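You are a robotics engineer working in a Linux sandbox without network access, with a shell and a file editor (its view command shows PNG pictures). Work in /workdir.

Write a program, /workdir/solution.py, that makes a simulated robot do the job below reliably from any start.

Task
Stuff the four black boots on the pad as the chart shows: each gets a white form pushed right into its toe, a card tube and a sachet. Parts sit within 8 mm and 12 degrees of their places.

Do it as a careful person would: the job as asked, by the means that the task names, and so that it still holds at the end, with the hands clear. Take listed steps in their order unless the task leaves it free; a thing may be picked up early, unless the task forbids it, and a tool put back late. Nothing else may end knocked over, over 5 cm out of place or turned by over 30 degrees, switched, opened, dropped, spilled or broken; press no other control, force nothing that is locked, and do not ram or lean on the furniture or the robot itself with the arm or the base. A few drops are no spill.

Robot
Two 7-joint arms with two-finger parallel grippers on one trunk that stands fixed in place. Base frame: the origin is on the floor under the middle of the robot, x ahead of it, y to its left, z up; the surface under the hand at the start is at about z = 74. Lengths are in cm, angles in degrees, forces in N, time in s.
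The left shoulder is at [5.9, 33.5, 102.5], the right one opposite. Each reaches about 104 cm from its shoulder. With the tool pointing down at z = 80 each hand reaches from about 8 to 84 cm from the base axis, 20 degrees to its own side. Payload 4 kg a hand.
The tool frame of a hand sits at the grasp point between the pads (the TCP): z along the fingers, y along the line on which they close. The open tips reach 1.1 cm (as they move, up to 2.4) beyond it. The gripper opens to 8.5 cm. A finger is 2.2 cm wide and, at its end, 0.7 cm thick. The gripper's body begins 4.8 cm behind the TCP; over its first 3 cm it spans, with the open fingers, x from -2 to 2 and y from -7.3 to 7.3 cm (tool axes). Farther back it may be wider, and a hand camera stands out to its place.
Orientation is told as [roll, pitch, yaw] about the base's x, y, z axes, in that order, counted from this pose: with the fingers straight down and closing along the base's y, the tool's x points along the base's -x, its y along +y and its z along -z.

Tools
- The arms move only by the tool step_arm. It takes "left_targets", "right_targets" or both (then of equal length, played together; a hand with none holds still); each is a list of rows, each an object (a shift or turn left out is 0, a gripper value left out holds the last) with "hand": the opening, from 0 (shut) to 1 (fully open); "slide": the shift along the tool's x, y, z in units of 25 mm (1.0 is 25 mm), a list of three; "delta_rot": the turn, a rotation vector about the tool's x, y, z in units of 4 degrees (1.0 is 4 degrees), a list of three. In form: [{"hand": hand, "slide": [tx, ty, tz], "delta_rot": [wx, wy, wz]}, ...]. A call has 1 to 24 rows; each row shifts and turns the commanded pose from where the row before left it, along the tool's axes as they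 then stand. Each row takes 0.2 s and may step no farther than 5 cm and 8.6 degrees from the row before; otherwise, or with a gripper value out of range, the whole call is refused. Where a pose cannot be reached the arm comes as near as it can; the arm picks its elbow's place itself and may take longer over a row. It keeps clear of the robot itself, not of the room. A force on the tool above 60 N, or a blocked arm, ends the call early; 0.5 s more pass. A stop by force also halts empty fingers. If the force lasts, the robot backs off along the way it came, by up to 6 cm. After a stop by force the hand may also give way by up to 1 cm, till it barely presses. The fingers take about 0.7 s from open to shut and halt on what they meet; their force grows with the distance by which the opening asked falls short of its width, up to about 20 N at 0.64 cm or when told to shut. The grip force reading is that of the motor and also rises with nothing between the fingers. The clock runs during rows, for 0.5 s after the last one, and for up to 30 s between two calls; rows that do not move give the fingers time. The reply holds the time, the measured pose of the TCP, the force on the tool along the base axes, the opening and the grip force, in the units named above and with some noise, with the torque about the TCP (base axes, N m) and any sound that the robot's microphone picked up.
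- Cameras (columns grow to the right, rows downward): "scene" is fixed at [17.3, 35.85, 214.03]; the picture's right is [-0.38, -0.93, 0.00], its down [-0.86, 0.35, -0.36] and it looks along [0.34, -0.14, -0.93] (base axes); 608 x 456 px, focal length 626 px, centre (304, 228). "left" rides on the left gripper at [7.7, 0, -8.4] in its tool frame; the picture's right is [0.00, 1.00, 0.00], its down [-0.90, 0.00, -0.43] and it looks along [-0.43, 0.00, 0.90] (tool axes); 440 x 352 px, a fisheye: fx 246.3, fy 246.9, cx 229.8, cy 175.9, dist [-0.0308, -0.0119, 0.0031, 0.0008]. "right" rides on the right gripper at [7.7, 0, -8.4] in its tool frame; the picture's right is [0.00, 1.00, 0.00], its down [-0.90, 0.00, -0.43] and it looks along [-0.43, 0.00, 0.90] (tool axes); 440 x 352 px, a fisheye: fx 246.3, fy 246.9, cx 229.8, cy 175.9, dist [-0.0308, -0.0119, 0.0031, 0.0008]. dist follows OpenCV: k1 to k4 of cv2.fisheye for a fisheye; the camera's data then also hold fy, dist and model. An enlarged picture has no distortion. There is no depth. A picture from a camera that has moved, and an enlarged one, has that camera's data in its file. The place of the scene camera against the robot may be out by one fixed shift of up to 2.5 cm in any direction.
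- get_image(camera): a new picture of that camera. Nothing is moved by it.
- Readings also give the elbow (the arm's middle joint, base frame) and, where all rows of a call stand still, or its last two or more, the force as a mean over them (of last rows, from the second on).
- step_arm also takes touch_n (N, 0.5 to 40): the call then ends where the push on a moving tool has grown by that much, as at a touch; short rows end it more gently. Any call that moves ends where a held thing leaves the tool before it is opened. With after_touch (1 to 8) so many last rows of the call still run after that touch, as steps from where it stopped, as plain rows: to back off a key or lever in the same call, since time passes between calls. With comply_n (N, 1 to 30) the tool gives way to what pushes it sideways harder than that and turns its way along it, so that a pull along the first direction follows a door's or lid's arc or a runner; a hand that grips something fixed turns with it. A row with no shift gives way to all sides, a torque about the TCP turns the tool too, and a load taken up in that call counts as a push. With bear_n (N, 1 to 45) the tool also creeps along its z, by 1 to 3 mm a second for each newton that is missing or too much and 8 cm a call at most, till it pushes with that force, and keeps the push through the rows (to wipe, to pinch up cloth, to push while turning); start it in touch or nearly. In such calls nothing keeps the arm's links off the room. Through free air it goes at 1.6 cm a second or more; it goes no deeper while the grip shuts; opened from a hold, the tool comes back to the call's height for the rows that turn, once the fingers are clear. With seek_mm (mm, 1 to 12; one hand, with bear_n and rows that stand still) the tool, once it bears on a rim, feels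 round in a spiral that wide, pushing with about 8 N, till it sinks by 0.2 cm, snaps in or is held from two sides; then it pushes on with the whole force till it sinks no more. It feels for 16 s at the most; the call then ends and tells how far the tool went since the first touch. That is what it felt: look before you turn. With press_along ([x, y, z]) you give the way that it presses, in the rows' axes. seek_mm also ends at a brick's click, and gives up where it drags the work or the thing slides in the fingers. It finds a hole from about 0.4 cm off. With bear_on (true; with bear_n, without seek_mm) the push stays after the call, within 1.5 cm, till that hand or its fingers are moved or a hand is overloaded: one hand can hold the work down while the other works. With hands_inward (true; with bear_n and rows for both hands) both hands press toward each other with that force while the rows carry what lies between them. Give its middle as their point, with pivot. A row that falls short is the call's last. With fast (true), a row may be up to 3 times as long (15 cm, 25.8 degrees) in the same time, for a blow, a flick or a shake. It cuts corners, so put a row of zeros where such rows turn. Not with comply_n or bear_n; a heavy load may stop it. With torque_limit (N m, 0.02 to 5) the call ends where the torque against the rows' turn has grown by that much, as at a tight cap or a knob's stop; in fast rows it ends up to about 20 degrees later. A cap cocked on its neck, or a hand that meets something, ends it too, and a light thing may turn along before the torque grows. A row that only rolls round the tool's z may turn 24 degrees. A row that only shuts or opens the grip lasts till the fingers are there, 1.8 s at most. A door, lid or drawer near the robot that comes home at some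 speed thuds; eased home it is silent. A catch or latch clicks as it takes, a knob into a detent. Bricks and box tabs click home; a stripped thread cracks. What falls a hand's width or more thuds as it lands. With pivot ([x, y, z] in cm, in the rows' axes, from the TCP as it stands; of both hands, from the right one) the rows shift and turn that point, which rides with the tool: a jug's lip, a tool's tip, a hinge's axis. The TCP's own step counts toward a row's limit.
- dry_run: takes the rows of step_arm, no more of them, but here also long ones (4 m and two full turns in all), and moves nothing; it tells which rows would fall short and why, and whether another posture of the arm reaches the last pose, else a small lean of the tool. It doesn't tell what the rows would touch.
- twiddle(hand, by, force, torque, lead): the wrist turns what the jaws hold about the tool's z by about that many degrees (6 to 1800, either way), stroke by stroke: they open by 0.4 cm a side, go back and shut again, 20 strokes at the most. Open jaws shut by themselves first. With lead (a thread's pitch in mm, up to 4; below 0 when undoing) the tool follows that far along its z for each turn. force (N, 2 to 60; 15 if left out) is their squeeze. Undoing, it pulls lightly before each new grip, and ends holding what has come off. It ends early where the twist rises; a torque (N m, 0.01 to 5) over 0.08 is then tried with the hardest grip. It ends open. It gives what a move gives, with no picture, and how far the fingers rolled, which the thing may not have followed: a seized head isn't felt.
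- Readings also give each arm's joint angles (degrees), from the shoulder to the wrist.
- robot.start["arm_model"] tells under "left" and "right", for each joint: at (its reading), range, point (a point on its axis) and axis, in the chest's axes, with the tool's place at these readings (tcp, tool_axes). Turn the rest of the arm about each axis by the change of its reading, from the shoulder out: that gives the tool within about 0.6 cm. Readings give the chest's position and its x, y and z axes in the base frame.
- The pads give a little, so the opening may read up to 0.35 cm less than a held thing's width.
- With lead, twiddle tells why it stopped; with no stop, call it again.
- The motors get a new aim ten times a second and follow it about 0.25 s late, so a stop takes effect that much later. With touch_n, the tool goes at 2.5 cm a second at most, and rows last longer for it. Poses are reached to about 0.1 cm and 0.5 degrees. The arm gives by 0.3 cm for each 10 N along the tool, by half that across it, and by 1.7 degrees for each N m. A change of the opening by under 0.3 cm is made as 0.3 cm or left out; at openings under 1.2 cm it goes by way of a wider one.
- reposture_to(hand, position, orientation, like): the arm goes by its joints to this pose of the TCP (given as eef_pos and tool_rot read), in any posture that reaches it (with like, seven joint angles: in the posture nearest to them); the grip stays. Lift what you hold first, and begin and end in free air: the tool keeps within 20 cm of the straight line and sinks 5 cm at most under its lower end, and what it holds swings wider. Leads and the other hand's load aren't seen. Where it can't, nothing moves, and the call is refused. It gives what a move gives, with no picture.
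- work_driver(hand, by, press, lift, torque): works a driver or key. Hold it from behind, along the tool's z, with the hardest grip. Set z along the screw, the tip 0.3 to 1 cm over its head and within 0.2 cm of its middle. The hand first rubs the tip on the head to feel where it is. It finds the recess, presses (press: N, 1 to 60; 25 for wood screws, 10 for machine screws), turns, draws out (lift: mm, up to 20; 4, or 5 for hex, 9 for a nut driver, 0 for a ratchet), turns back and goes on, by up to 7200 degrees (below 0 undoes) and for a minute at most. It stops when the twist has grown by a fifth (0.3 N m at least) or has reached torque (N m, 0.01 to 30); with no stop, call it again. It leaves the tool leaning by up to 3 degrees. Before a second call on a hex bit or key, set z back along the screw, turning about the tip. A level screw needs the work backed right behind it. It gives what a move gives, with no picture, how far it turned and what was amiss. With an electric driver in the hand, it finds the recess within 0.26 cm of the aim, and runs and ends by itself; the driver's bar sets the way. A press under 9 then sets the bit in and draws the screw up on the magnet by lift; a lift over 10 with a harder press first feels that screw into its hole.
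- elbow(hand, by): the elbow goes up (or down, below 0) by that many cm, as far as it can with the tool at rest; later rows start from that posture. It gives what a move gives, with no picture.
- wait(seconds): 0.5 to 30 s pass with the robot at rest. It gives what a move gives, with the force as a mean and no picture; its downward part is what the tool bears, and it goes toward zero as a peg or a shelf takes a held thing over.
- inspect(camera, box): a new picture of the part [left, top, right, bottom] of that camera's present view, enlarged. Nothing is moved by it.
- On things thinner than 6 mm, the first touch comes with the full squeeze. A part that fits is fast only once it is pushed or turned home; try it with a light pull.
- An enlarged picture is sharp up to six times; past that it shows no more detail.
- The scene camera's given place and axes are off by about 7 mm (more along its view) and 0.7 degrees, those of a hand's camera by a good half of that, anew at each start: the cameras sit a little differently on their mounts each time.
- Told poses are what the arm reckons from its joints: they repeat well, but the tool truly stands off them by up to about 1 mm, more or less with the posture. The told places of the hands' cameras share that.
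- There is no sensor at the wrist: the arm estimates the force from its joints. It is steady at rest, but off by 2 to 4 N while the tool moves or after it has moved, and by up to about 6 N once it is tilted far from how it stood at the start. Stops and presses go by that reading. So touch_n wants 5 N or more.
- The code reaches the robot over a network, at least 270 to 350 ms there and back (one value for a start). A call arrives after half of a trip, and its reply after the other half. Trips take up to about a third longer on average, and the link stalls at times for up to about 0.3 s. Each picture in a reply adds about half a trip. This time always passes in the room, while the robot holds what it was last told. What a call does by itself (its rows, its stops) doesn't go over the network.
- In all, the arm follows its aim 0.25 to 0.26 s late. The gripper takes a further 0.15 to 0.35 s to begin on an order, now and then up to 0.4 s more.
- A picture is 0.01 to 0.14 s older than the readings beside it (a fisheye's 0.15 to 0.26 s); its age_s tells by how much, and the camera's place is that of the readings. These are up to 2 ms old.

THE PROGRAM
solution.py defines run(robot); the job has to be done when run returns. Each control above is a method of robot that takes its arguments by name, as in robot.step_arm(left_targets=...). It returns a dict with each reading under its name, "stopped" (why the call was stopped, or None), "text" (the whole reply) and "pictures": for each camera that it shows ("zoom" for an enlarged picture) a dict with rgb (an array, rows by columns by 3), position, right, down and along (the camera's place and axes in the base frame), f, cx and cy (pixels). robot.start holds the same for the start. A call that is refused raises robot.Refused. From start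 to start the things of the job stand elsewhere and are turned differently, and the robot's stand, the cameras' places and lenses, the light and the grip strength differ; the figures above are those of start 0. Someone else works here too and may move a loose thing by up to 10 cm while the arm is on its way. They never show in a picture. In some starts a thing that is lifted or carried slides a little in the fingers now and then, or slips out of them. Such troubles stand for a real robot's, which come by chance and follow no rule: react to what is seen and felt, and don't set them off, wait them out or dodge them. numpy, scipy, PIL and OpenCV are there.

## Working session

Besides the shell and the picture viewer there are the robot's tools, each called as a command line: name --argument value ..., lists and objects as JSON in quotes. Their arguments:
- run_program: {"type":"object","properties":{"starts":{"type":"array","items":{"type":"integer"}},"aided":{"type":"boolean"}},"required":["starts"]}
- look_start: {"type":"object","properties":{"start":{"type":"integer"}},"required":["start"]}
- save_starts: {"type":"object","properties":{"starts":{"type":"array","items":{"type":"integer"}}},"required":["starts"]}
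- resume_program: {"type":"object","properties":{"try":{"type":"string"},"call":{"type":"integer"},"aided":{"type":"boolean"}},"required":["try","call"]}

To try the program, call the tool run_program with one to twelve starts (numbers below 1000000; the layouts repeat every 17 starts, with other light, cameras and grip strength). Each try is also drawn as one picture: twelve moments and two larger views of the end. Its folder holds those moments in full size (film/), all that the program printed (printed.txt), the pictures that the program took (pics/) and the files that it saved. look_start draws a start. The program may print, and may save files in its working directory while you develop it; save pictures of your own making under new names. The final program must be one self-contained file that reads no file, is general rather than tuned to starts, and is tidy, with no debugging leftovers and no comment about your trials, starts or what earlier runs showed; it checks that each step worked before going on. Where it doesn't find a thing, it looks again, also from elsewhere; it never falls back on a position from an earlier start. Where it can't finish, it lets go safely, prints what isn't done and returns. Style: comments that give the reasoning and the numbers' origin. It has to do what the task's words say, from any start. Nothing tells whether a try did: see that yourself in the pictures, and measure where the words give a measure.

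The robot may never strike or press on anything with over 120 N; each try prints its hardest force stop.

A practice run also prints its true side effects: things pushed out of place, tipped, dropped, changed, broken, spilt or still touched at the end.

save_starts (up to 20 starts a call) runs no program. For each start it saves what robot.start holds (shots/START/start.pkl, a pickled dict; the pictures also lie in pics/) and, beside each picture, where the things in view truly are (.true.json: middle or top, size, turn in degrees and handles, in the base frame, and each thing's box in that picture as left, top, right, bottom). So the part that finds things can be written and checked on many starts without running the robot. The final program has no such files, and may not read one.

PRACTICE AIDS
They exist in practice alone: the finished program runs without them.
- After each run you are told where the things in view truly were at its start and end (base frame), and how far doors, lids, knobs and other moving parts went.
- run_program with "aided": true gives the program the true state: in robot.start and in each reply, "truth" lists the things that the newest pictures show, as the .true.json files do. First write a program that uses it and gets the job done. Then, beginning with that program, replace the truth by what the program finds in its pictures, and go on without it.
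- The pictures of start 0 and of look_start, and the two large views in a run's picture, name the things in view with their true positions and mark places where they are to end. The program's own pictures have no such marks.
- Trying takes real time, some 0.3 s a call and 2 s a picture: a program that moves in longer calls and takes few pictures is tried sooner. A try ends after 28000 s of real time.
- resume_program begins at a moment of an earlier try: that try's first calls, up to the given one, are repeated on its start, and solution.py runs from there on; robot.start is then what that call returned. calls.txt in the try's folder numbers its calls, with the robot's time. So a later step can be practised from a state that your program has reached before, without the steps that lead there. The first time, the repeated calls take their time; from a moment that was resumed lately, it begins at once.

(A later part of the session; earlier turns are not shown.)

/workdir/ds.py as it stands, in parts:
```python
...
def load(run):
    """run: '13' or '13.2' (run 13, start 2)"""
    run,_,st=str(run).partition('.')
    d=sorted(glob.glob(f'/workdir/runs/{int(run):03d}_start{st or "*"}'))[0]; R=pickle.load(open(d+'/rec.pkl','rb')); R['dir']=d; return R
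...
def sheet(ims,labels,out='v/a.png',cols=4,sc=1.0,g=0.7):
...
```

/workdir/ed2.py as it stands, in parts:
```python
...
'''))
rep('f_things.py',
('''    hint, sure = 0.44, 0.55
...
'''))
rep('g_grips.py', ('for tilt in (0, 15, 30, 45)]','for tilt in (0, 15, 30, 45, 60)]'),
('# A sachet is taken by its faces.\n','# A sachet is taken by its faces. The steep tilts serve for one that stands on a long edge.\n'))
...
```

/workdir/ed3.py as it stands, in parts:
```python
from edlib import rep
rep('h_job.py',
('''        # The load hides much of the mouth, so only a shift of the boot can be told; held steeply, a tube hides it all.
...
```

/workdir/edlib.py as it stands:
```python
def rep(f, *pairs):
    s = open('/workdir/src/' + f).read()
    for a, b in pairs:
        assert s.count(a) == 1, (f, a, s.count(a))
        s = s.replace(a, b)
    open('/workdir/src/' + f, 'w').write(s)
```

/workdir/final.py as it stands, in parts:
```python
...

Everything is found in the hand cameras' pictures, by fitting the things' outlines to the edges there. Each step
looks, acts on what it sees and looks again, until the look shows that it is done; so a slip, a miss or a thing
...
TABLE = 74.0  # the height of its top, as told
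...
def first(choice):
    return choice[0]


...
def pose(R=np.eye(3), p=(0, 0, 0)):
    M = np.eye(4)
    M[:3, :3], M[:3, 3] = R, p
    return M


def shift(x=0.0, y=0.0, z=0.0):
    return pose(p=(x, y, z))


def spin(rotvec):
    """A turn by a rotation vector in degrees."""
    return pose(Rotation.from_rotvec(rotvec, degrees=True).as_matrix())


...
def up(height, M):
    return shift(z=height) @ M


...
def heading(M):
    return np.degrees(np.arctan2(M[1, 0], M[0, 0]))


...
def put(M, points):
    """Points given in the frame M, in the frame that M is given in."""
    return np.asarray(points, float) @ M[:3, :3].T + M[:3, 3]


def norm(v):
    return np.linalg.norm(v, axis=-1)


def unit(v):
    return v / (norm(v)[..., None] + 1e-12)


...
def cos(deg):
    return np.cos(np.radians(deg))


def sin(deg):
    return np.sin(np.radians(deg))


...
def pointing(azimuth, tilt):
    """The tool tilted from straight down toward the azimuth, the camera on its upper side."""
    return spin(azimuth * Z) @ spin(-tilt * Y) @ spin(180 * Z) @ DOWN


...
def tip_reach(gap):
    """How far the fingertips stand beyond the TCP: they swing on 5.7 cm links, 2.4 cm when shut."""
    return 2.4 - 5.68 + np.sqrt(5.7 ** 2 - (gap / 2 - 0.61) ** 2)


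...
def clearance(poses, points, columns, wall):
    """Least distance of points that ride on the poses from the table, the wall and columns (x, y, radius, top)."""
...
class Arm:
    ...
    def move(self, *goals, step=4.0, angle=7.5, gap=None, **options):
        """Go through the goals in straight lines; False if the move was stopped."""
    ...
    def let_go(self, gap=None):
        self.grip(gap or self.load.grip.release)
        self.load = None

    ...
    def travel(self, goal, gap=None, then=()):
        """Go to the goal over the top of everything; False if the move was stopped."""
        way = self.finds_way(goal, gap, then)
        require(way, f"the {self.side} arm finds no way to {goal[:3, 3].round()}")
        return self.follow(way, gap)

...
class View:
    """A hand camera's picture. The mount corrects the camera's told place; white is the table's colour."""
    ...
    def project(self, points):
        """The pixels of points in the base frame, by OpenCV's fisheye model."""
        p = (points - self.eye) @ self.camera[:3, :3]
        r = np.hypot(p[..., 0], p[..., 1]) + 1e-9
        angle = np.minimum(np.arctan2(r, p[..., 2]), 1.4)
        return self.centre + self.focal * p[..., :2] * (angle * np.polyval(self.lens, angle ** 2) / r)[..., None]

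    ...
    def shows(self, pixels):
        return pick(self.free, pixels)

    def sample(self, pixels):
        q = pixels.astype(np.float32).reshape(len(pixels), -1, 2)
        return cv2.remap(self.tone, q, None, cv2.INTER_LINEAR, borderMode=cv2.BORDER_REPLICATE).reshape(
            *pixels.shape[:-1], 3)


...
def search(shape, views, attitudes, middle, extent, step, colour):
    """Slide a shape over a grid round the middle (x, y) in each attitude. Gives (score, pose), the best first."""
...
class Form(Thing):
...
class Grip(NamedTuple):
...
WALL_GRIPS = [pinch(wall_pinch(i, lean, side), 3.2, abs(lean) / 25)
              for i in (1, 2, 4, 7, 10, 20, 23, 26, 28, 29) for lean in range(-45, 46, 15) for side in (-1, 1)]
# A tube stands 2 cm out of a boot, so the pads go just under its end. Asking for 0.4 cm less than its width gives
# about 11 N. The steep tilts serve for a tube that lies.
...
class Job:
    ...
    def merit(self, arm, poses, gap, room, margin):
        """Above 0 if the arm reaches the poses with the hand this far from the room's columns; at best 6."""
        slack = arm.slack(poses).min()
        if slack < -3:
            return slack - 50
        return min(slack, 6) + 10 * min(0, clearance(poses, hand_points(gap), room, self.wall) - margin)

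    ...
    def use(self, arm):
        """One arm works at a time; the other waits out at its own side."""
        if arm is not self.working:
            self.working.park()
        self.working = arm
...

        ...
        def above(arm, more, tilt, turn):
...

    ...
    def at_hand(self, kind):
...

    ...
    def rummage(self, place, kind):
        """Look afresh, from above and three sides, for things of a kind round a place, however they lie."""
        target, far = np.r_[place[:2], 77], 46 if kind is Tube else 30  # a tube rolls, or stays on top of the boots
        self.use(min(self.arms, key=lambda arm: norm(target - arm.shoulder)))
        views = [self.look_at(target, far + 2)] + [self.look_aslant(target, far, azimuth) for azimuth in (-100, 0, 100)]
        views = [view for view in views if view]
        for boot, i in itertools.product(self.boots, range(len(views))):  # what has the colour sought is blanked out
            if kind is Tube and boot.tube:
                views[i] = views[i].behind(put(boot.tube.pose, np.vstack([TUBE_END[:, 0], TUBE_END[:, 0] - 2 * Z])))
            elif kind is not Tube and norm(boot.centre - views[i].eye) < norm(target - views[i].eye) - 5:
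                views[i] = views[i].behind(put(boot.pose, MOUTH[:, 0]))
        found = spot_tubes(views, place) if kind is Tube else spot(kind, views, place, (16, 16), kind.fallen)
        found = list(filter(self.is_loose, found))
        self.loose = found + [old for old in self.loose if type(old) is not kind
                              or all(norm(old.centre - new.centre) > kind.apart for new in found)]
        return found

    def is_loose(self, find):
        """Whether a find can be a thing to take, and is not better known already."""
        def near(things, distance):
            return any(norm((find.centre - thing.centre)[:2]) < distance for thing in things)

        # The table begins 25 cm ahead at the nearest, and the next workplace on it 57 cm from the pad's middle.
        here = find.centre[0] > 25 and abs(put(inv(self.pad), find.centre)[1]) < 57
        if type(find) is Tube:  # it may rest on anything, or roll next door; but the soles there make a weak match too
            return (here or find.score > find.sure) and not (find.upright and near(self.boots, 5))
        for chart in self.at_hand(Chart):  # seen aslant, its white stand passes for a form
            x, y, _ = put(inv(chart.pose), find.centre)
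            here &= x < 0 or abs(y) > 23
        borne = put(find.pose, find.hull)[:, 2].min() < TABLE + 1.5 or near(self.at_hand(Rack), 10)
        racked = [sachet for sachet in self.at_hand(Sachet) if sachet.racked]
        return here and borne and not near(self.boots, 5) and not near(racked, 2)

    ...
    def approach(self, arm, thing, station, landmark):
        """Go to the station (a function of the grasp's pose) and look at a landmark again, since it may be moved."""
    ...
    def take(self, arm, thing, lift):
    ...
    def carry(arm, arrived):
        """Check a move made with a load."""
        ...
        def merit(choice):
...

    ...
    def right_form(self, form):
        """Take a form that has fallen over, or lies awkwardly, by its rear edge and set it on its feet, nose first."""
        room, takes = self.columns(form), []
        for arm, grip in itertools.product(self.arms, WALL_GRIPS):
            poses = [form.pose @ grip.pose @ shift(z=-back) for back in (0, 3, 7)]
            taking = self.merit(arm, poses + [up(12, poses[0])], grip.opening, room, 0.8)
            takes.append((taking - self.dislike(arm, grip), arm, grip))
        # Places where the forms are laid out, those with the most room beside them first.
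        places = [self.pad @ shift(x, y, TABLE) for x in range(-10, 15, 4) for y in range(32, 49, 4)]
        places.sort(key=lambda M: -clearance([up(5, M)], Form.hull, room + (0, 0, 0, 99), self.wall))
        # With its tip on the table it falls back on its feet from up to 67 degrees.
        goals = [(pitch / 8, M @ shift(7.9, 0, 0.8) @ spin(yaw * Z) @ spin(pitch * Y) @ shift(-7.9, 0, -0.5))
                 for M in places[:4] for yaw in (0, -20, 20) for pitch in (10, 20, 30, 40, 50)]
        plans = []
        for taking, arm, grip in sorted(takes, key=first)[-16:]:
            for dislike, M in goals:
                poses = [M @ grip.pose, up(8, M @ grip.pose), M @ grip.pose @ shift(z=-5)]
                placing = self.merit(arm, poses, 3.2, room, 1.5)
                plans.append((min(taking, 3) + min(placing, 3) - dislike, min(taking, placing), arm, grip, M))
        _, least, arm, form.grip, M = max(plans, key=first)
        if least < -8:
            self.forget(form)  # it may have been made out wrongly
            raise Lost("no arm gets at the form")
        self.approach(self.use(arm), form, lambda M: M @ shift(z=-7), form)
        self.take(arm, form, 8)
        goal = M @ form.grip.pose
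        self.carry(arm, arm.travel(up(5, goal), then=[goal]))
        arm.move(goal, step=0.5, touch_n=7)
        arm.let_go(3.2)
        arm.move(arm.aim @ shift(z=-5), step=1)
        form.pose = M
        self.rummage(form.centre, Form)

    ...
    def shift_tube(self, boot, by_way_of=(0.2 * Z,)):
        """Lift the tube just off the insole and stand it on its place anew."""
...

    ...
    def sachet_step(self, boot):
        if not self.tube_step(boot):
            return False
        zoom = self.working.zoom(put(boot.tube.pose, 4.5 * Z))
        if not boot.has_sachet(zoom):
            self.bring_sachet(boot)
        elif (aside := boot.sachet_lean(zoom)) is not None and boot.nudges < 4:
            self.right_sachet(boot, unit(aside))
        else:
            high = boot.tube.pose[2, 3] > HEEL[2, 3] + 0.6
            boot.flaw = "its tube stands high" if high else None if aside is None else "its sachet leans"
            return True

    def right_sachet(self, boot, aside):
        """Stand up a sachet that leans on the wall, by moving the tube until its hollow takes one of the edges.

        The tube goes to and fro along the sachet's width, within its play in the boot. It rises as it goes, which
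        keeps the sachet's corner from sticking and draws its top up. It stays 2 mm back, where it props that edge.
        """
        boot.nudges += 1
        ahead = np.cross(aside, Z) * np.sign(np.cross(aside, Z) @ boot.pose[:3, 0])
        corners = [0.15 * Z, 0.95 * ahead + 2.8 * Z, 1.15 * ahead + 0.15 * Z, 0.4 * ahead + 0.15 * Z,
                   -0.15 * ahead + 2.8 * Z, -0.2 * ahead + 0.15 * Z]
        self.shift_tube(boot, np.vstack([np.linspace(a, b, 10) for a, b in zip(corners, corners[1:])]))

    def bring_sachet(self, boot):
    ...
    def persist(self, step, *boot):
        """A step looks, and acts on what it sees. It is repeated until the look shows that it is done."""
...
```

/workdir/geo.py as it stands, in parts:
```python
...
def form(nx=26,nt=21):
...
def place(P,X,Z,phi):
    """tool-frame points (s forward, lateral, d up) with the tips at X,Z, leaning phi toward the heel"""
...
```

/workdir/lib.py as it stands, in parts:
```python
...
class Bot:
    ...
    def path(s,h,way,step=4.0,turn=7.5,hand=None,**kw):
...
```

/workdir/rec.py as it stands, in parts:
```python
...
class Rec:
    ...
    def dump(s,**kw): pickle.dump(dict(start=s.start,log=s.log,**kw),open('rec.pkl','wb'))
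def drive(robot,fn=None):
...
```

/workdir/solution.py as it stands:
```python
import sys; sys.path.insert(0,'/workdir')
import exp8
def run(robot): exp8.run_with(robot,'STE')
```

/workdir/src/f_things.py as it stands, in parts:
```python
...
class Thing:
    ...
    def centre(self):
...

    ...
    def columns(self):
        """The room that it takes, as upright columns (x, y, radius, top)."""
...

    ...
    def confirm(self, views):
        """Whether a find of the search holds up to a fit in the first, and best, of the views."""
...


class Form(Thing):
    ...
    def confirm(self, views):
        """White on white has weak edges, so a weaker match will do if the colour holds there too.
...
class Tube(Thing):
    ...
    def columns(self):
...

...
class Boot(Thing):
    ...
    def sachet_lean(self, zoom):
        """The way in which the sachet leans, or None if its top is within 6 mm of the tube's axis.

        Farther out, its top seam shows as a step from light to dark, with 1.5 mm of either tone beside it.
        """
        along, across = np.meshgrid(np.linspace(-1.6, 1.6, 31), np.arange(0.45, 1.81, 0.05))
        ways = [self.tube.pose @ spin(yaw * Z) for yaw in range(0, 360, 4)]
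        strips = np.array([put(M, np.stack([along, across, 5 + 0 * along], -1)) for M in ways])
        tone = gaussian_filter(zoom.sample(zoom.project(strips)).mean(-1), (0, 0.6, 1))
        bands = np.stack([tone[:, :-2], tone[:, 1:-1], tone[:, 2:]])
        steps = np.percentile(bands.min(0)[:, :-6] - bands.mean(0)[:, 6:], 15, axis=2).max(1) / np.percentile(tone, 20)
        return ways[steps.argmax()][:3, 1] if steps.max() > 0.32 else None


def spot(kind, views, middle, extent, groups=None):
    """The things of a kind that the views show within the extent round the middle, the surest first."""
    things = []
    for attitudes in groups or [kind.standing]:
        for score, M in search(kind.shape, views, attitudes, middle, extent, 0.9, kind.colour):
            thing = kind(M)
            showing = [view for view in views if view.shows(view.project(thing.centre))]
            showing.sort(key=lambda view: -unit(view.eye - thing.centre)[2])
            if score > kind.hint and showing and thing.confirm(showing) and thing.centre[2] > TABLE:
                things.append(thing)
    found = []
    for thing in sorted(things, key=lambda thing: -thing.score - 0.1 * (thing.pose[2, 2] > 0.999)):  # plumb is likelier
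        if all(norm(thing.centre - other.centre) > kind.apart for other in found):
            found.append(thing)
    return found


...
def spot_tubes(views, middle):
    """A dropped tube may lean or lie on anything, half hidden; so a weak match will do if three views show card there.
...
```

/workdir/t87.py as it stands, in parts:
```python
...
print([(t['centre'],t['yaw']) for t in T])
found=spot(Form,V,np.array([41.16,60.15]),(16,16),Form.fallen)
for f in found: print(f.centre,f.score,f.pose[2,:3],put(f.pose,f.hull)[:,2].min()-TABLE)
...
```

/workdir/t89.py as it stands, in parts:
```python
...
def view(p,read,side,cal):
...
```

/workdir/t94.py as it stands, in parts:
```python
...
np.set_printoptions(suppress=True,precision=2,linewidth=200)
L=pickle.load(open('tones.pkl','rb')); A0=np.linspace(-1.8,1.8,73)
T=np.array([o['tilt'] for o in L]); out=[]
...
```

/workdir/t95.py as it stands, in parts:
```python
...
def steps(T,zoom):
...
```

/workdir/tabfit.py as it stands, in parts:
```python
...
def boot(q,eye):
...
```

```bash
cd /workdir && cp fallback6.py solution.py; for r in 055 064 065 068 075; do echo -n "$r: "; for d in runs/${r}_start*; do echo -n "$(ls $d/pics | grep -c 'zoom.png') "; done; echo; done; cp leans2.pkl leans2_old.pkl; python t89.py | head -1; python t90.py > /dev/null; python t95.py
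```

```text
055: 13 12 12 12 12 12 13 12 12 6 
064: 12 3 12 12 12 12 12 15 13 12 12 12 
065: 12 12 12 12 12 12 12 12 14 13 13 13 
068: 12 13 12 12 12 12 12 13 12 16 12 12 
075: 12 12 12 12 12 12 12 12 12 12 12 13 
275
up [0.25 0.25 0.25 0.25 0.25 0.26 0.26 0.26 0.27 0.27 0.29 0.47]
mid [(4, 0.43), (6, 0.15), (6, 0.26), (6, 0.52), (7, 0.76), (7, 0.81), (8, 0.17), (8, 1.19), (8, 1.2), (9, 0.09), (9, 0.16), (9, 0.97), (10, 0.4), (10, 0.42), (11, 0.14), (11, 0.21), (11, 0.26), (11, 0.28), (11, 0.49), (11, 0.74), (11, 0.8), (11, 1.05), (11, 1.34)]
12+ [0.2  0.27 0.35 0.36 0.38 0.38 0.41 0.41 0.47 0.55 0.59 0.61]
[(90, 0.18), (90, 0.19), (52, 0.03), (90, 0.14), (90, 0.31), (90, 0.01), (90, 0.18), (90, 0.91), (90, 0.16), (90, 0.18), (90, 0.06)]
dir [(90, 80, 168), (90, 80, 168), (13, 4, 180), (52, 168, 148), (13, 0, 184), (14, 0, 184), (90, 96, 180), (12, 4, 180), (15, 4, 188), (90, 20, 84), (90, 88, 348), (90, 12, 176)]
```

```bash
cd /workdir && cat > t96.py <<'EOF'
import pickle,numpy as np,ds,cv2,sys
from final import *
np.set_printoptions(suppress=True,precision=2,linewidth=220)
L=pickle.load(open('leans2.pkl','rb'))
along, across = np.meshgrid(np.linspace(-1.6, 1.6, 31), np.arange(-1.8, 1.81, 0.05))
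for o in L:
    zoom=View(o['zoom'][0],o['zoom'][1],*o['zoom'][2])
    strips=np.array([put(o['T']@spin(yaw*Z), np.stack([along, across, 5 + 0 * along], -1)) for yaw in range(0,360,4)])
    o['tones']=np.float32(gaussian_filter(zoom.sample(zoom.project(strips)).mean(-1), (0, 0.6, 1)))
    tone=o['tones'][:,45:]
    bands = np.stack([tone[:, :-2], tone[:, 1:-1], tone[:, 2:]])
    s = np.percentile(bands.min(0)[:, :-6] - bands.mean(0)[:, 6:], 15, axis=2).max(1) / np.percentile(tone, 20)
    o['s'],o['k'],o['dark']=s.max(),s.argmax(),np.percentile(tone,20)
pickle.dump([{k:o[k] for k in ('name','n','tilt','tones','off','yaw','s','k','dark')} for o in L],open('tones.pkl','wb'))
sel=sorted([o for o in L if 12<=o['tilt']<40],key=lambda o:o['s'])[:6]+sorted([o for o in L if o['tilt']<4],key=lambda o:-o['s'])[:3]
ims=[];lab=[]
for o in sel:
    z=View(o['zoom'][0],o['zoom'][1],*o['zoom'][2])
    s=np.linspace(-2.6,2.6,130); g=put(o['T'],np.stack(np.meshgrid(s,s,[5]),-1)[:,:,0])
    im=z.sample(z.project(g)); m=np.percentile(im[35:95,35:95],[1,99.5]); im=np.clip((im-m[0])/(m[1]-m[0]),0,1)*255
    ims.append(im.astype(np.uint8)); lab.append(f"{o['tilt']} {o['s']:.2f}"); print(o['name'],o['n'],o['tilt'],o['off'])
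ds.sheet(ims,lab,cols=5,sc=1.6,g=0.9)
for o in sorted(L,key=lambda o:o['tilt']):
    if 21<=o['tilt']<40:
        p=np.percentile(o['tones'][o['k']][:,5:-5],50,axis=1)/o['dark']; print(o['tilt'],''.join('%x'%np.clip(int((x-0.8)*5),0,15) for x in p))
EOF
python t96.py
```

```text
080_start18 414 12 [0.3  0.21]
080_start18 492 15 [0.3  0.11]
079_start1 335 12 [0.09 0.4 ]
079_start1 412 13 [0.3  0.21]
077_start1 282 13 [0.3  0.21]
079_start3 352 12 [0.31 0.19]
080_start31 444 2 [0.4 0.4]
079_start14 273 2 [ 0.3 -0.2]
072_start132 64 1 [0.28 0.32]
21 0000000000000112232222222234433332222334444555555566667777777777773000000
21 0000000000111111111111211122233333332222344445567777777654321111111111111
21 0001111111111111112332222222211112222334555444445555554222345666422100000
21 1111110112222222222223333323333322233445443344555555555555566530000000000
21 0011011010111222122222223333333333333445555554556666667777777776520000000
21 1110000010111222222222223333322233222344455554444555555555555566641000000
22 0000000000001122222222222333322122222333345555444555655555544455666400000
22 1110001000011111111111111111122221122233233322333334556666666666542000000
22 1111111111122233222222211222222344555544555555555555555666531110000000000
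22 1111111001112232222222221223222223444543444555556566666666652100000000000
22 0000001011011122222222222233332333333344444544444555555566666666663000000
23 0010011111011223322222222112222222345555544444555554445555566652100000000
23 0000001111111111122222210000000000111112223333445677777666765433200000011
23 1010000101111222111122222222222223344333333344444556777777777665410000000
24 0000000011222222222233433332222223334444555544446666666666666677762000000
24 0000000011211222222333333321222123334444555544446666666666666677751000000
24 0010001010011111121111222110111122222323443333455667766666666544100000000
24 1111111111222222222122211222334555666665444555566666666666666300000000000
24 0000000001111222222222222222222233334444444334555555555555555565410000000
25 0000000111111222222222222222223444555543444555555555555556665210000000000
25 0011000000111222222222223322232223233344444443445555555555555555541000000
25 1111011111122221112123333443333445555555544445666666666666677764100000000
25 0000000010111112222222223322223333343333433333445566676777766654100000000
25 0111111111111222222222112223345566666665544555666666666666666310000000000
27 1111000000112111111111100000112222222233443334467777776666677665421000000
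27 0000001111111111222210000001222222212223333334556666666656666655410000001
28 1100000001111222212233222234443333344544333345666667777777766653000000000
28 0000001122111111221000000012222111223333433446677777666566677665410000000
30 1111111111112111000000000000001123456665556788888777777778898775200001111
30 0111111110111222112321223334444455555554444334455556656666666554441000000
31 1111110011211110000000012221012233344565556678888887777777889886310001111
33 1111111110011101111111222223444555555555556666666666777767777752000000000
34 1111111111111100001212222111222333333444455666666666777777776766410000001
34 1111111111111110000000000112345566666666656667888766656677777888873000001
34 1111111111221001333222333334443444444555556777777777777777777764100000111
34 1111111111111100133222223333343443344555566777777777777777777775100000111
34 1111111111222100234431123334444444444455666777777777777777777664100001111
34 1111111111011000013221111122233334444445666677777677777777777765200011111
34 1111011011112221123332222233333333444444455666666666667777766665310011111
34 1111111110000000122111100012332333334555666777766667777777777765101111111
34 1111111110000000122211000012332344444556666777777777777777777764100111111
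34 0111011111123322222233234433333333333433333333444444443333444455541000000
34 1000011011122222222333333333333333334443333334444444443333444455542000000
34 0001110111112222222333333333334444444444333344554444444444444455552000000
34 0111111101110001012222222111233344444455555677776667777777777776300000001
34 0000001112233212234434454434444444455544444455556555666666665555310000000
34 1111111000011101122232221111233333433344555577777777788888888888621000001
34 1111001111110100012332211112344344434444555677777777888888888887621000011
34 1000000010011001012333221112334444443334445667777777888888888888851000110
34 1111111111210011000011111123344444555545555667666555556666677777510000000
34 1111100011221011001011112233444555555554445566665555556666667777510000000
34 1111111011110011000000111123444454555545555667766555566666677777410000000
```

View /workdir/v/a.png

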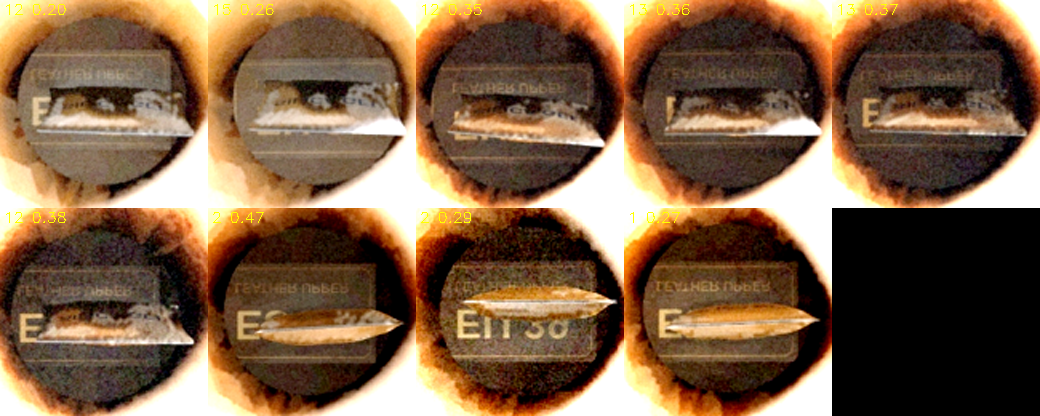

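```bash
cd /workdir && python - <<'EOF'
from edlib import rep
rep('f_things.py',
('''        """The way in which the sachet leans, or None if its top is within 6 mm of the tube's axis.

        Farther out, its top seam shows as a step from light to dark, with 1.5 mm of either tone beside it.
        """''','''        """How far the sachet's top is from the tube's axis, as a vector; None under 6 mm, which makes 7 degrees.

        Its top seam is a step from light to dark, of over a third of the insole's tone. Each tone has to hold for
        1.5 mm, which the lines of the insole's print do not.
        """'''),
('''        steps = np.percentile(bands.min(0)[:, :-6] - bands.mean(0)[:, 6:], 15, axis=2).max(1) / np.percentile(tone, 20)
        return ways[steps.argmax()][:3, 1] if steps.max() > 0.32 else None
''','''        steps = np.percentile(bands.min(0)[:, :-6] - bands.mean(0)[:, 6:], 15, axis=2) / np.percentile(tone, 20)
        way, row = np.unravel_index(steps.argmax(), steps.shape)
        return across[row + 4, 0] * ways[way][:3, 1] if steps.max() > 0.32 else None
'''),
('''def spot(kind, views, middle, extent, groups=None):
    """The things of a kind that the views show within the extent round the middle, the surest first."""
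    things = []
    for attitudes in groups or [kind.standing]:
        for score, M in search(kind.shape, views, attitudes, middle, extent, 0.9, kind.colour):
            thing = kind(M)
            showing = [view for view in views if view.shows(view.project(thing.centre))]
            showing.sort(key=lambda view: -unit(view.eye - thing.centre)[2])
            if score > kind.hint and showing and thing.confirm(showing) and thing.centre[2] > TABLE:
                things.append(thing)
''','''def spot(kind, views, middle, extent, groups=None, known=()):
    """The things of a kind that the views show within the extent round the middle, the surest first.

    Those known at its rim are tried too, or a poor match of them just inside would take their place.
    """
    guesses = [old.pose for old in known if (abs(old.centre[:2] - middle[:2]) < np.add(extent, kind.apart)).all()]
    for attitudes in groups or [kind.standing]:
        finds = search(kind.shape, views, attitudes, middle, extent, 0.9, kind.colour)
        guesses += [M for score, M in finds if score > kind.hint]
    things = []
    for thing in map(kind, guesses):
        showing = [view for view in views if view.shows(view.project(thing.centre))]
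        showing.sort(key=lambda view: -unit(view.eye - thing.centre)[2])
        if showing and thing.confirm(showing) and thing.centre[2] > TABLE:
            things.append(thing)
'''))
rep('g_grips.py',
('''# A tube stands 2 cm out''','''# A form that stands too near for the hand to come from behind is taken lightly across its feet, from above.
BODY_GRIPS = [Grip(shift(0.5, 0, 1) @ pointing(0, tilt) @ shift(z=-tip_reach(6.3)), 8.2, 5.8, (5.88, 6.8), 8.2)
              for tilt in (0, -15)]
# A tube stands 2 cm out'''))
rep('h_job.py',
('''        found = spot_tubes(views, place) if kind is Tube else spot(kind, views, place, (16, 16), kind.fallen)
        found = list(filter(self.is_loose, found))
''','''        found = list(filter(self.is_loose, spot_tubes(views, place) if kind is Tube else
                            spot(kind, views, place, (16, 16), kind.fallen, self.at_hand(kind))))
'''),
('''        borne = put(find.pose, find.hull)[:, 2].min() < TABLE + 1.5 or near(self.at_hand(Rack), 10)
''','''        foot = put(find.pose, find.hull)[:, 2].min() - TABLE
        borne = foot > -1.2 and (foot < 1.5 or near(self.at_hand(Rack), 10))  # neither sunk in the table nor hovering
'''),
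('''        """Take a form that has fallen over, or lies awkwardly, by its rear edge and set it on its feet, nose first."""
        room, takes = self.columns(form), []
        for arm, grip in itertools.product(self.arms, WALL_GRIPS):
''','''        """Take a form that has fallen over, or stands awkwardly, and set it on its feet in the open, nose first."""
        room, takes = self.columns(form), []
        for arm, grip in itertools.product(self.arms, WALL_GRIPS + BODY_GRIPS if form.upright else WALL_GRIPS):
'''),
("placing = self.merit(arm, poses, 3.2, room, 1.5)","placing = self.merit(arm, poses, grip.opening, room, 1.5)"),
("        arm.let_go(3.2)\n","        arm.let_go(form.grip.opening)\n"),
("self.right_sachet(boot, unit(aside))","self.right_sachet(boot, aside)"),
('''        boot.nudges += 1
        ahead = np.cross(aside, Z) * np.sign(np.cross(aside, Z) @ boot.pose[:3, 0])
        corners = [0.15 * Z, 0.95 * ahead + 2.8 * Z, 1.15 * ahead + 0.15 * Z, 0.4 * ahead + 0.15 * Z,
                   -0.15 * ahead + 2.8 * Z, -0.2 * ahead + 0.15 * Z]
        self.shift_tube(boot, np.vstack([np.linspace(a, b, 10) for a, b in zip(corners, corners[1:])]))
''','''        stroke = [(0, 0.15), (0.95, 2.8), (1.15, 0.15), (0.4, 0.15), (-0.15, 2.8), (-0.2, 0.15)]  # ahead and up
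        if boot.nudges and norm(aside) > 1.2:  # it may be wedged from wall to wall, and would slide out under that
            stroke = [(0, 0.1), (0.4, 1.4), (0.3, 0.1), (0.8, 1.4), (0.7, 0.1), (1.2, 1.4), (1.1, 0.1),
                      (0.5, 0.1), (0.1, 1.4), (0.2, 0.1), (-0.3, 1.4), (-0.2, 0.1)]
        boot.nudges += 1
        width = unit(np.cross(aside, Z))
        corners = np.array(stroke) @ (width * np.sign(width @ boot.pose[:3, 0]), Z)
        self.shift_tube(boot, np.vstack([np.linspace(a, b, 60 // len(stroke)) for a, b in zip(corners, corners[1:])]))
'''))
EOF
./build.sh; awk 'length>120' final.py; python - <<'EOF'
import pickle,numpy as np
from final import *
L=pickle.load(open('/workdir/leans2.pkl','rb')); D={}
for o in L:
    b=Boot(o['B']); b.tube=Tube(o['T']); a=b.sachet_lean(View(o['zoom'][0],o['zoom'][1],*o['zoom'][2]))
    D.setdefault(o['tilt'],[]).append(None if a is None else round(float(norm(a)),2))
for t in sorted(D):
    if t>=20: print(t,D[t])
EOF
sed -i 's/Form.fallen)$/Form.fallen,[Form(flat(*t["centre"][:2],TABLE,t["yaw"])) for t in T])/' t87.py; python t87.py | sed -n 3,7p
```

```text
20 [1.5, 1.5, 1.5, 1.05, 1.25, 1.1]
21 [1.5, 1.0, 1.45, 1.3, 1.4, 1.5]
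22 [1.6, 1.4, 1.15, 1.2, 1.45]
23 [1.35, 1.3, 1.35]
24 [1.5, 1.5, 1.3, 1.25, 1.4]
25 [1.25, 1.45, 1.35, 1.35, 1.25]
27 [1.4, 1.35]
28 [1.3, 1.35]
30 [1.3, 1.45]
31 [1.35]
33 [1.3]
34 [1.4, 1.5, 1.3, 1.35, 1.3, 1.35, 1.35, 1.35, 1.3, 1.5, 1.5, 1.5, 1.35, 1.4, 1.4, 1.4, 1.45, 1.4, 1.45, 1.4]
52 [None]
90 [None, None, None, None, None, None, 0.95, None, None, None]
[55.45 42.86 77.  ] 0.6659474343387272 [0. 0. 1.] 0.35809736901795475
[37.38 42.48 77.  ] 0.6293740520982498 [0. 0. 1.] 0.35809736901795475
[60.05 55.53 77.  ] 0.6171636446192458 [0. 0. 1.] 0.35809736901795475
[35.72 54.88 77.  ] 0.5362340933740678 [0. 0. 1.] 0.35809736901795475
[30.08 77.66 75.77] 0.4060381447220698 [-0.31  0.63 -0.71] -0.9079054888922542
```

```bash
cd /workdir && cat > exp9.py <<'EOF'
"""dev: two forms are really displaced by up to 10 cm, toward the robot or anywhere, unknown to the job"""
import sys; sys.path.insert(0,'/workdir')
import numpy as np
from rec import drive
from final import *
def displace(job,r,form,rng,angles):
    arm=job.left; room=job.columns(form); grip=BODY_GRIPS[0]
    for _ in range(200):
        a,d,yaw=rng.uniform(*angles),rng.uniform(6,10),rng.uniform(-40,40)
        M=shift(d*cos(a),d*sin(a))@form.pose@spin(yaw*Z); G=M@grip.pose
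        if put(M,form.hull)[:,0].min()>job.edge and clearance([up(3,M)],form.hull,room+(0,0,0,99),job.wall)>1 and job.merit(arm,[G,up(8,G)],8.2,room,0.8)>0: break
    else: print('no place'); return
    form.grip=grip
    job.approach(job.use(arm),form,lambda M:M@shift(z=-7),form); old=form.pose
    job.take(arm,form,8); g=arm.gap
    job.carry(arm,arm.travel(up(5,G),then=[G])); arm.move(up(0.1,G),step=0.5,touch_n=7); arm.let_go(); arm.move(up(8,arm.aim),step=1.5)
    job.loose.append(Form(old)); print(f'[{r.n}] moved to',M[:2,3].round(),round(heading(M)),'gap',g)
def run_with(robot,seed=0):
    def go(job,r):
        rng=np.random.default_rng(seed+int(robot.start['pictures']['scene']['rgb'].astype(int).sum()))
        job.persist(job.take_stock); job.edge=job.pad[0,3]-21
        forms=sorted(job.at_hand(Form),key=lambda f:f.centre[0])
        try: displace(job,r,forms[int(rng.integers(2))],rng,(120,240))
        except Trouble as e: print('displace',e)
        job.tried=[]
        print([job.persist(job.form_step,b) for b in job.boots])
    drive(robot,go)
EOF
cat > solution.py <<'EOF'
import sys; sys.path.insert(0,'/workdir')
import exp9
def run(robot): exp9.run_with(robot)
EOF
grep -h -i "table" runs/076_start12/log.txt | head -2; python - <<'EOF'
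import json,glob
for s in (12,14,10,1,3,5):
    f=glob.glob(f'/workdir/shots/{s}/pics/*scene.true.json')[0]; T=json.load(open(f)); T=T if isinstance(T,list) else T['things']
    print(s,[(t['name'],t['centre'],t['size']) for t in T if 'pad' in t['name']],sorted(set(t['name'] for t in T))[:0])
EOF
```

```text
12 [('marked boot pad', [46.1, 12.3, 74.2], [50.0, 31.0, 0.4])] []
14 [('marked boot pad', [48.7, 27.0, 74.2], [50.0, 31.0, 0.4])] []
10 [('marked boot pad', [47.2, 26.5, 74.2], [50.0, 31.0, 0.4])] []
1 [('marked boot pad', [53.9, 26.7, 74.2], [50.0, 31.0, 0.4])] []
3 [('marked boot pad', [49.9, 15.7, 74.2], [50.0, 31.0, 0.4])] []
5 [('marked boot pad', [57.2, 11.8, 74.2], [50.0, 31.0, 0.4])] []
```

View /workdir/runs/076_start12/pics/000_scene.png

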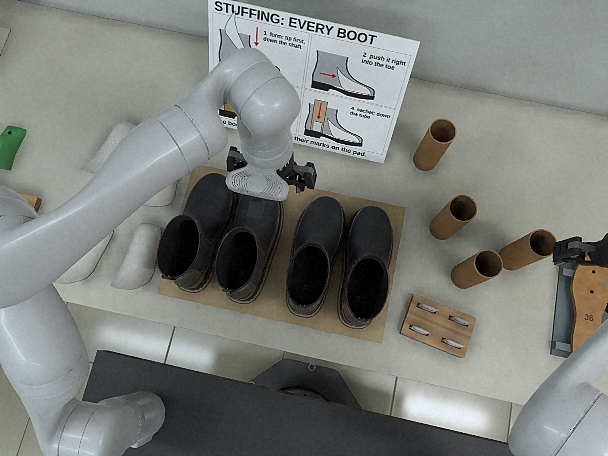

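```bash
cd /workdir && sed -i 's/job.pad\[0,3\]-21/job.pad[0,3]-23.5/' exp9.py && cat solution.py
```

```text
import sys; sys.path.insert(0,'/workdir')
import exp9
def run(robot): exp9.run_with(robot)
```

run_program --starts '[12,14,10,3,29,8]' --aided true

```text
start 12: the program ran to its end; ended at 530 s after 232 calls; force stops 0; side effects: none; picture: runs/081_start12/film.png
truly, at the start (base frame, cm): marked boot pad middle [46.1, 12.3, 74.2], turned -90.0 degrees; left black boot middle [46.0, 30.5, 84.2], turned 0.0 degrees; right black boot middle [46.0, 19.3, 84.2], turned 0.0 degrees; left black boot middle [46.0, 5.3, 84.2], turned 0.0 degrees; right black boot middle [46.1, -5.9, 84.2], turned 0.0 degrees; white shoe form middle [37.4, 42.6, 78.9], turned 1.0 degrees; card tube middle [58.8, -21.5, 82.0], turned -115.0 degrees; silica gel sachet middle [35.0, -19.7, 77.1], turned -99.0 degrees; white shoe form middle [35.8, 54.9, 78.9], turned -16.0 degrees; card tube middle [48.9, -27.8, 82.0], turned -29.0 degrees; silica gel sachet middle [33.8, -26.8, 77.1], turned -99.0 degrees; white shoe form middle [55.4, 43.0, 78.9], turned 3.0 degrees; card tube middle [74.2, -15.1, 82.0], turned 80.0 degrees; silica gel sachet middle [39.9, -20.5, 77.1], turned -99.0 degrees; white shoe form middle [60.1, 55.6, 78.9], turned -8.0 degrees; card tube middle [55.2, -37.5, 82.0], turned -30.0 degrees
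truly, at the end (base frame, cm): marked boot pad middle [46.2, 12.3, 74.2], turned -90.0 degrees; left black boot middle [46.0, 30.5, 84.2], turned 0.0 degrees; right black boot middle [46.1, 19.3, 84.2], turned 0.0 degrees; left black boot middle [46.1, 5.3, 84.2], turned 0.0 degrees; right black boot middle [46.2, -5.7, 84.2], turned -1.0 degrees; white shoe form middle [50.0, -5.7, 81.4], turned -1.0 degrees; card tube middle [58.8, -21.5, 82.0], turned -115.0 degrees; silica gel sachet middle [35.0, -19.7, 77.1], turned -99.0 degrees; white shoe form middle [49.9, 30.5, 81.4], turned 0.0 degrees; card tube middle [48.9, -27.8, 82.0], turned -29.0 degrees; silica gel sachet middle [33.8, -26.8, 77.1], turned -99.0 degrees; white shoe form middle [50.0, 19.3, 81.4], turned 1.0 degrees; card tube middle [74.2, -15.1, 82.0], turned 80.0 degrees; silica gel sachet middle [39.9, -20.5, 77.1], turned -99.0 degrees; white shoe form middle [49.9, 5.2, 81.4], turned 1.0 degrees; card tube middle [55.2, -37.5, 82.0], turned -30.0 degrees
[83] moved to [31. 61.] -11 gap 6.12
[90] Trouble: the form is not where it was.
[True, True, True, True]
cpu 93 calls 232 t 528.0

start 14: the program ran to its end; ended at 438 s after 192 calls; force stops 0; side effects: none; picture: runs/081_start14/film.png
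truly, at the start (base frame, cm): marked boot pad middle [48.7, 27.0, 74.2], turned -90.0 degrees; left black boot middle [48.6, 45.2, 84.2], turned 0.0 degrees; right black boot middle [48.6, 34.1, 84.2], turned 0.0 degrees; left black boot middle [48.7, 20.0, 84.2], turned 0.0 degrees; right black boot middle [48.7, 8.9, 84.2], turned 0.0 degrees; white shoe form middle [35.7, 57.8, 78.9], turned 0.0 degrees; card tube middle [51.5, -6.6, 82.0], turned -69.0 degrees; silica gel sachet middle [34.6, -4.1, 77.1], turned -95.0 degrees; white shoe form middle [35.9, 72.5, 78.9], turned 1.0 degrees; card tube middle [48.0, -21.8, 82.0], turned -1.0 degrees; silica gel sachet middle [34.0, -11.3, 77.1], turned -95.0 degrees; white shoe form middle [56.3, 58.3, 78.9], turned -4.0 degrees; card tube middle [78.4, 1.9, 82.0], turned 159.0 degrees; silica gel sachet middle [39.6, -4.5, 77.1], turned -95.0 degrees; white shoe form middle [62.2, 70.7, 78.9], turned 9.0 degrees; card tube middle [65.3, -4.3, 82.0], turned -170.0 degrees
truly, at the end (base frame, cm): marked boot pad middle [48.8, 27.0, 74.2], turned -90.0 degrees; left black boot middle [48.6, 45.2, 84.2], turned 0.0 degrees; right black boot middle [48.7, 34.2, 84.2], turned -1.0 degrees; left black boot middle [48.7, 20.0, 84.2], turned 0.0 degrees; right black boot middle [48.7, 8.9, 84.2], turned 0.0 degrees; card tube middle [51.5, -6.6, 82.0], turned -69.0 degrees; silica gel sachet middle [34.6, -4.1, 77.1], turned -95.0 degrees; card tube middle [48.0, -21.8, 82.0], turned -1.0 degrees; silica gel sachet middle [34.0, -11.3, 77.1], turned -95.0 degrees; white shoe form middle [52.7, 20.0, 81.4], turned 0.0 degrees; card tube middle [78.4, 1.9, 82.0], turned 159.0 degrees; silica gel sachet middle [39.6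, -4.5, 77.1], turned -95.0 degrees; white shoe form middle [52.6, 8.9, 81.4], turned 0.0 degrees; card tube middle [65.3, -4.3, 82.0], turned -170.0 degrees; silica gel sachet middle [39.0, -11.7, 77.1], turned -95.0 degrees; sachet holder middle [36.8, -7.9, 75.1], turned -95.0 degrees
no place
[True, True, True, True]
cpu 37 calls 192 t 436.6

start 10: the program ran to its end; ended at 532 s after 231 calls; force stops 0; side effects: none; picture: runs/081_start10/film.png
truly, at the start (base frame, cm): marked boot pad middle [47.2, 26.5, 74.2], turned -90.0 degrees; left black boot middle [47.1, 44.7, 84.2], turned 0.0 degrees; right black boot middle [47.1, 33.5, 84.2], turned 0.0 degrees; left black boot middle [47.1, 19.5, 84.2], turned 0.0 degrees; right black boot middle [47.1, 8.3, 84.2], turned 0.0 degrees; white shoe form middle [36.6, 58.4, 78.9], turned 1.0 degrees; card tube middle [48.9, -6.9, 82.0], turned 105.0 degrees; silica gel sachet middle [35.0, -9.9, 77.1], turned -100.0 degrees; white shoe form middle [37.5, 69.4, 78.9], turned 4.0 degrees; card tube middle [46.7, -27.0, 82.0], turned 95.0 degrees; silica gel sachet middle [33.8, -17.0, 77.1], turned -100.0 degrees; white shoe form middle [57.8, 58.8, 78.9], turned -3.0 degrees; card tube middle [66.5, -4.1, 82.0], turned 151.0 degrees; silica gel sachet middle [39.9, -10.8, 77.1], turned -100.0 degrees; white shoe form middle [57.0, 70.0, 78.9], turned -18.0 degrees; card tube middle [56.9, -16.2, 82.0], turned 41.0 degrees
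truly, at the end (base frame, cm): marked boot pad middle [47.2, 26.5, 74.2], turned -90.0 degrees; left black boot middle [47.5, 44.7, 84.2], turned 0.0 degrees; right black boot middle [47.2, 33.5, 84.2], turned 0.0 degrees; left black boot middle [47.2, 19.5, 84.2], turned 0.0 degrees; right black boot middle [47.2, 8.3, 84.2], turned 0.0 degrees; white shoe form middle [51.5, 44.7, 81.4], turned -1.0 degrees; card tube middle [48.9, -6.9, 82.0], turned 105.0 degrees; silica gel sachet middle [35.0, -9.9, 77.1], turned -100.0 degrees; white shoe form middle [51.1, 33.4, 81.4], turned 1.0 degrees; card tube middle [46.7, -27.0, 82.0], turned 95.0 degrees; silica gel sachet middle [33.8, -17.0, 77.1], turned -100.0 degrees; white shoe form middle [51.1, 19.6, 81.4], turned -1.0 degrees; card tube middle [66.5, -4.1, 82.0], turned 151.0 degrees; silica gel sachet middle [39.9, -10.8, 77.1], turned -100.0 degrees; white shoe form middle [51.0, 8.3, 81.4], turned 1.0 degrees; card tube middle [56.9, -16.2, 82.0], turned 41.0 degrees
[81] moved to [32. 53.] -3 gap 6.12
[88] Trouble: the form is not where it was.
[True, True, True, True]
cpu 81 calls 231 t 530.8

start 3: the program ran to its end; ended at 546 s after 234 calls; force stops 0; side effects: none; picture: runs/081_start3/film.png
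truly, at the start (base frame, cm): marked boot pad middle [49.9, 15.7, 74.2], turned -88.0 degrees; left black boot middle [49.3, 33.8, 84.2], turned 2.0 degrees; right black boot middle [49.6, 22.7, 84.2], turned 2.0 degrees; left black boot middle [50.0, 8.6, 84.2], turned 2.0 degrees; right black boot middle [50.3, -2.5, 84.2], turned 2.0 degrees; white shoe form middle [42.0, 47.6, 78.9], turned 7.0 degrees; card tube middle [54.2, -16.6, 82.0], turned -111.0 degrees; silica gel sachet middle [39.4, -17.9, 77.1], turned -102.0 degrees; white shoe form middle [42.4, 62.3, 78.9], turned -1.0 degrees; card tube middle [63.4, -31.1, 82.0], turned -89.0 degrees; silica gel sachet middle [38.0, -25.0, 77.1], turned -102.0 degrees; white shoe form middle [65.0, 47.4, 78.9], turned -2.0 degrees; card tube middle [71.7, -10.7, 82.0], turned 166.0 degrees; silica gel sachet middle [44.3, -18.9, 77.1], turned -102.0 degrees; white shoe form middle [68.8, 60.9, 78.9], turned 4.0 degrees; card tube middle [73.7, -20.0, 82.0], turned 107.0 degrees
truly, at the end (base frame, cm): marked boot pad middle [50.0, 15.7, 74.2], turned -88.0 degrees; left black boot middle [49.4, 34.0, 84.2], turned 1.0 degrees; right black boot middle [49.7, 22.7, 84.2], turned 2.0 degrees; left black boot middle [50.2, 8.9, 84.2], turned 0.0 degrees; right black boot middle [50.4, -2.3, 84.2], turned 0.0 degrees; white shoe form middle [54.3, -2.2, 81.4], turned 1.0 degrees; card tube middle [54.2, -16.6, 82.0], turned -111.0 degrees; silica gel sachet middle [39.4, -17.9, 77.1], turned -102.0 degrees; white shoe form middle [54.0, 8.8, 81.4], turned 1.0 degrees; card tube middle [63.4, -31.1, 82.0], turned -89.0 degrees; silica gel sachet middle [38.0, -25.0, 77.1], turned -102.0 degrees; white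 shoe form middle [53.2, 34.1, 81.4], turned 0.0 degrees; card tube middle [71.7, -10.7, 82.0], turned 166.0 degrees; silica gel sachet middle [44.3, -18.9, 77.1], turned -102.0 degrees; white shoe form middle [53.6, 22.8, 81.4], turned 2.0 degrees; card tube middle [73.7, -20.0, 82.0], turned 107.0 degrees
[82] moved to [34. 59.] 31 gap 6.16
[89] Trouble: the form is not where it was.
[True, True, True, True]
cpu 79 calls 234 t 544.6

start 29: the program ran to its end; ended at 516 s after 231 calls; force stops 0; side effects: none; picture: runs/081_start29/film.png
truly, at the start (base frame, cm): marked boot pad middle [46.1, 12.3, 74.2], turned -90.0 degrees; left black boot middle [46.0, 30.5, 84.2], turned 0.0 degrees; right black boot middle [46.0, 19.3, 84.2], turned 0.0 degrees; left black boot middle [46.0, 5.3, 84.2], turned 0.0 degrees; right black boot middle [46.1, -5.9, 84.2], turned 0.0 degrees; white shoe form middle [37.4, 42.6, 78.9], turned 1.0 degrees; card tube middle [58.8, -21.5, 82.0], turned -115.0 degrees; silica gel sachet middle [35.0, -19.7, 77.1], turned -99.0 degrees; white shoe form middle [35.8, 54.9, 78.9], turned -16.0 degrees; card tube middle [48.9, -27.8, 82.0], turned -29.0 degrees; silica gel sachet middle [33.8, -26.8, 77.1], turned -99.0 degrees; white shoe form middle [55.4, 43.0, 78.9], turned 3.0 degrees; card tube middle [74.2, -15.1, 82.0], turned 80.0 degrees; silica gel sachet middle [39.9, -20.5, 77.1], turned -99.0 degrees; white shoe form middle [60.1, 55.6, 78.9], turned -8.0 degrees; card tube middle [55.2, -37.5, 82.0], turned -30.0 degrees
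truly, at the end (base frame, cm): marked boot pad middle [46.1, 12.3, 74.2], turned -90.0 degrees; left black boot middle [46.0, 30.5, 84.2], turned 0.0 degrees; right black boot middle [46.0, 19.3, 84.2], turned 0.0 degrees; left black boot middle [46.1, 5.3, 84.2], turned 0.0 degrees; right black boot middle [46.2, -5.7, 84.2], turned -1.0 degrees; white shoe form middle [50.1, -5.7, 81.4], turned 0.0 degrees; card tube middle [58.8, -21.5, 82.0], turned -115.0 degrees; silica gel sachet middle [35.0, -19.7, 77.1], turned -99.0 degrees; white shoe form middle [49.8, 30.6, 81.4], turned 0.0 degrees; card tube middle [48.9, -27.8, 82.0], turned -29.0 degrees; silica gel sachet middle [33.8, -26.8, 77.1], turned -99.0 degrees; white shoe form middle [49.9, 19.2, 81.4], turned 1.0 degrees; card tube middle [74.2, -15.1, 82.0], turned 80.0 degrees; silica gel sachet middle [39.9, -20.5, 77.1], turned -99.0 degrees; white shoe form middle [49.9, 5.5, 81.4], turned 0.0 degrees; card tube middle [55.2, -37.5, 82.0], turned -30.0 degrees
[82] moved to [32. 60.] -29 gap 6.12
[89] Trouble: the form is not where it was.
[True, True, True, True]
cpu 92 calls 231 t 514.6

start 8: the program ran to its end; ended at 521 s after 230 calls; force stops 0; side effects: none; picture: runs/081_start8/film.png
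truly, at the start (base frame, cm): marked boot pad middle [57.2, 21.5, 74.2], turned -90.0 degrees; left black boot middle [57.1, 39.7, 84.2], turned 0.0 degrees; right black boot middle [57.1, 28.5, 84.2], turned 0.0 degrees; left black boot middle [57.1, 14.5, 84.2], turned 0.0 degrees; right black boot middle [57.1, 3.3, 84.2], turned 0.0 degrees; white shoe form middle [45.7, 51.8, 78.9], turned -1.0 degrees; card tube middle [60.9, -11.5, 82.0], turned -163.0 degrees; silica gel sachet middle [42.1, -15.9, 77.1], turned -85.0 degrees; white shoe form middle [45.5, 63.5, 78.9], turned -16.0 degrees; card tube middle [60.2, -24.5, 82.0], turned -81.0 degrees; silica gel sachet middle [42.7, -23.1, 77.1], turned -85.0 degrees; white shoe form middle [67.6, 53.9, 78.9], turned 2.0 degrees; card tube middle [85.5, -3.2, 82.0], turned -133.0 degrees; silica gel sachet middle [47.1, -15.5, 77.1], turned -85.0 degrees; white shoe form middle [64.0, 64.3, 78.9], turned -4.0 degrees; card tube middle [78.4, -19.4, 82.0], turned -69.0 degrees
truly, at the end (base frame, cm): marked boot pad middle [57.2, 21.5, 74.2], turned -90.0 degrees; left black boot middle [57.1, 39.8, 84.2], turned -1.0 degrees; right black boot middle [57.1, 28.5, 84.2], turned 0.0 degrees; left black boot middle [57.2, 14.6, 84.2], turned -1.0 degrees; right black boot middle [57.2, 3.4, 84.2], turned 0.0 degrees; white shoe form middle [61.1, 39.7, 81.4], turned -1.0 degrees; card tube middle [60.9, -11.5, 82.0], turned -163.0 degrees; silica gel sachet middle [42.1, -15.9, 77.1], turned -85.0 degrees; white shoe form middle [61.1, 28.5, 81.4], turned 2.0 degrees; card tube middle [60.2, -24.5, 82.0], turned -81.0 degrees; silica gel sachet middle [42.7, -23.1, 77.1], turned -85.0 degrees; white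 shoe form middle [61.2, 14.6, 81.4], turned -3.0 degrees; card tube middle [85.5, -3.2, 82.0], turned -133.0 degrees; silica gel sachet middle [47.1, -15.5, 77.1], turned -85.0 degrees; white shoe form middle [61.1, 3.2, 81.4], turned 2.0 degrees; card tube middle [78.4, -19.4, 82.0], turned -69.0 degrees
[81] moved to [42. 69.] -15 gap 6.21
[88] Trouble: the form is not where it was.
[True, True, True, True]
cpu 83 calls 230 t 519.8
```

```bash
cd /workdir && cp fallback6.py solution.py; for s in 12 10 29; do grep -E "took|rummage \[" runs/081_start$s/log.txt | cut -c1-200; echo; done
```

```text
[77] took form left gap 6.12 tilt 0
[107] rummage [35.85 54.82 77.  ] form[55.5 42.9 77. ]0.62[0. 0. 1.] form[37.5 42.5 77. ]0.53[0. 0. 1.] form[31.1 60.9 77. ]0.52[0. 0. 1.]
[118] took form left gap 0.69 tilt 61
[149] took form left gap 0.69 tilt 57
[180] took form left gap 0.69 tilt 57
[211] took form left gap 0.69 tilt 65

[75] took form left gap 6.12 tilt 0
[105] rummage [36.71 58.33 77.  ] form[57.1 70.1 77. ]0.60[0. 0. 1.] form[57.8 58.7 77. ]0.59[0. 0. 1.] form[37.5 69.4 77. ]0.57[0. 0. 1.] form[32.1 53.2 77. ]0.53[0. 0. 1.]
[116] took form left gap 0.72 tilt 64
[147] took form left gap 0.68 tilt 61
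[178] took form left gap 0.68 tilt 56
[209] took form left gap 0.68 tilt 61

[76] took form left gap 6.12 tilt 0
[106] rummage [35.76 54.8  77.  ] form[55.3 42.9 77. ]0.61[0. 0. 1.] form[31.7 60.6 77. ]0.54[0. 0. 1.] form[37.4 42.5 77. ]0.52[0. 0. 1.]
[117] took form left gap 0.68 tilt 61
[148] took form left gap 0.68 tilt 56
[179] took form left gap 0.68 tilt 57
[210] took form left gap 0.68 tilt 65
```

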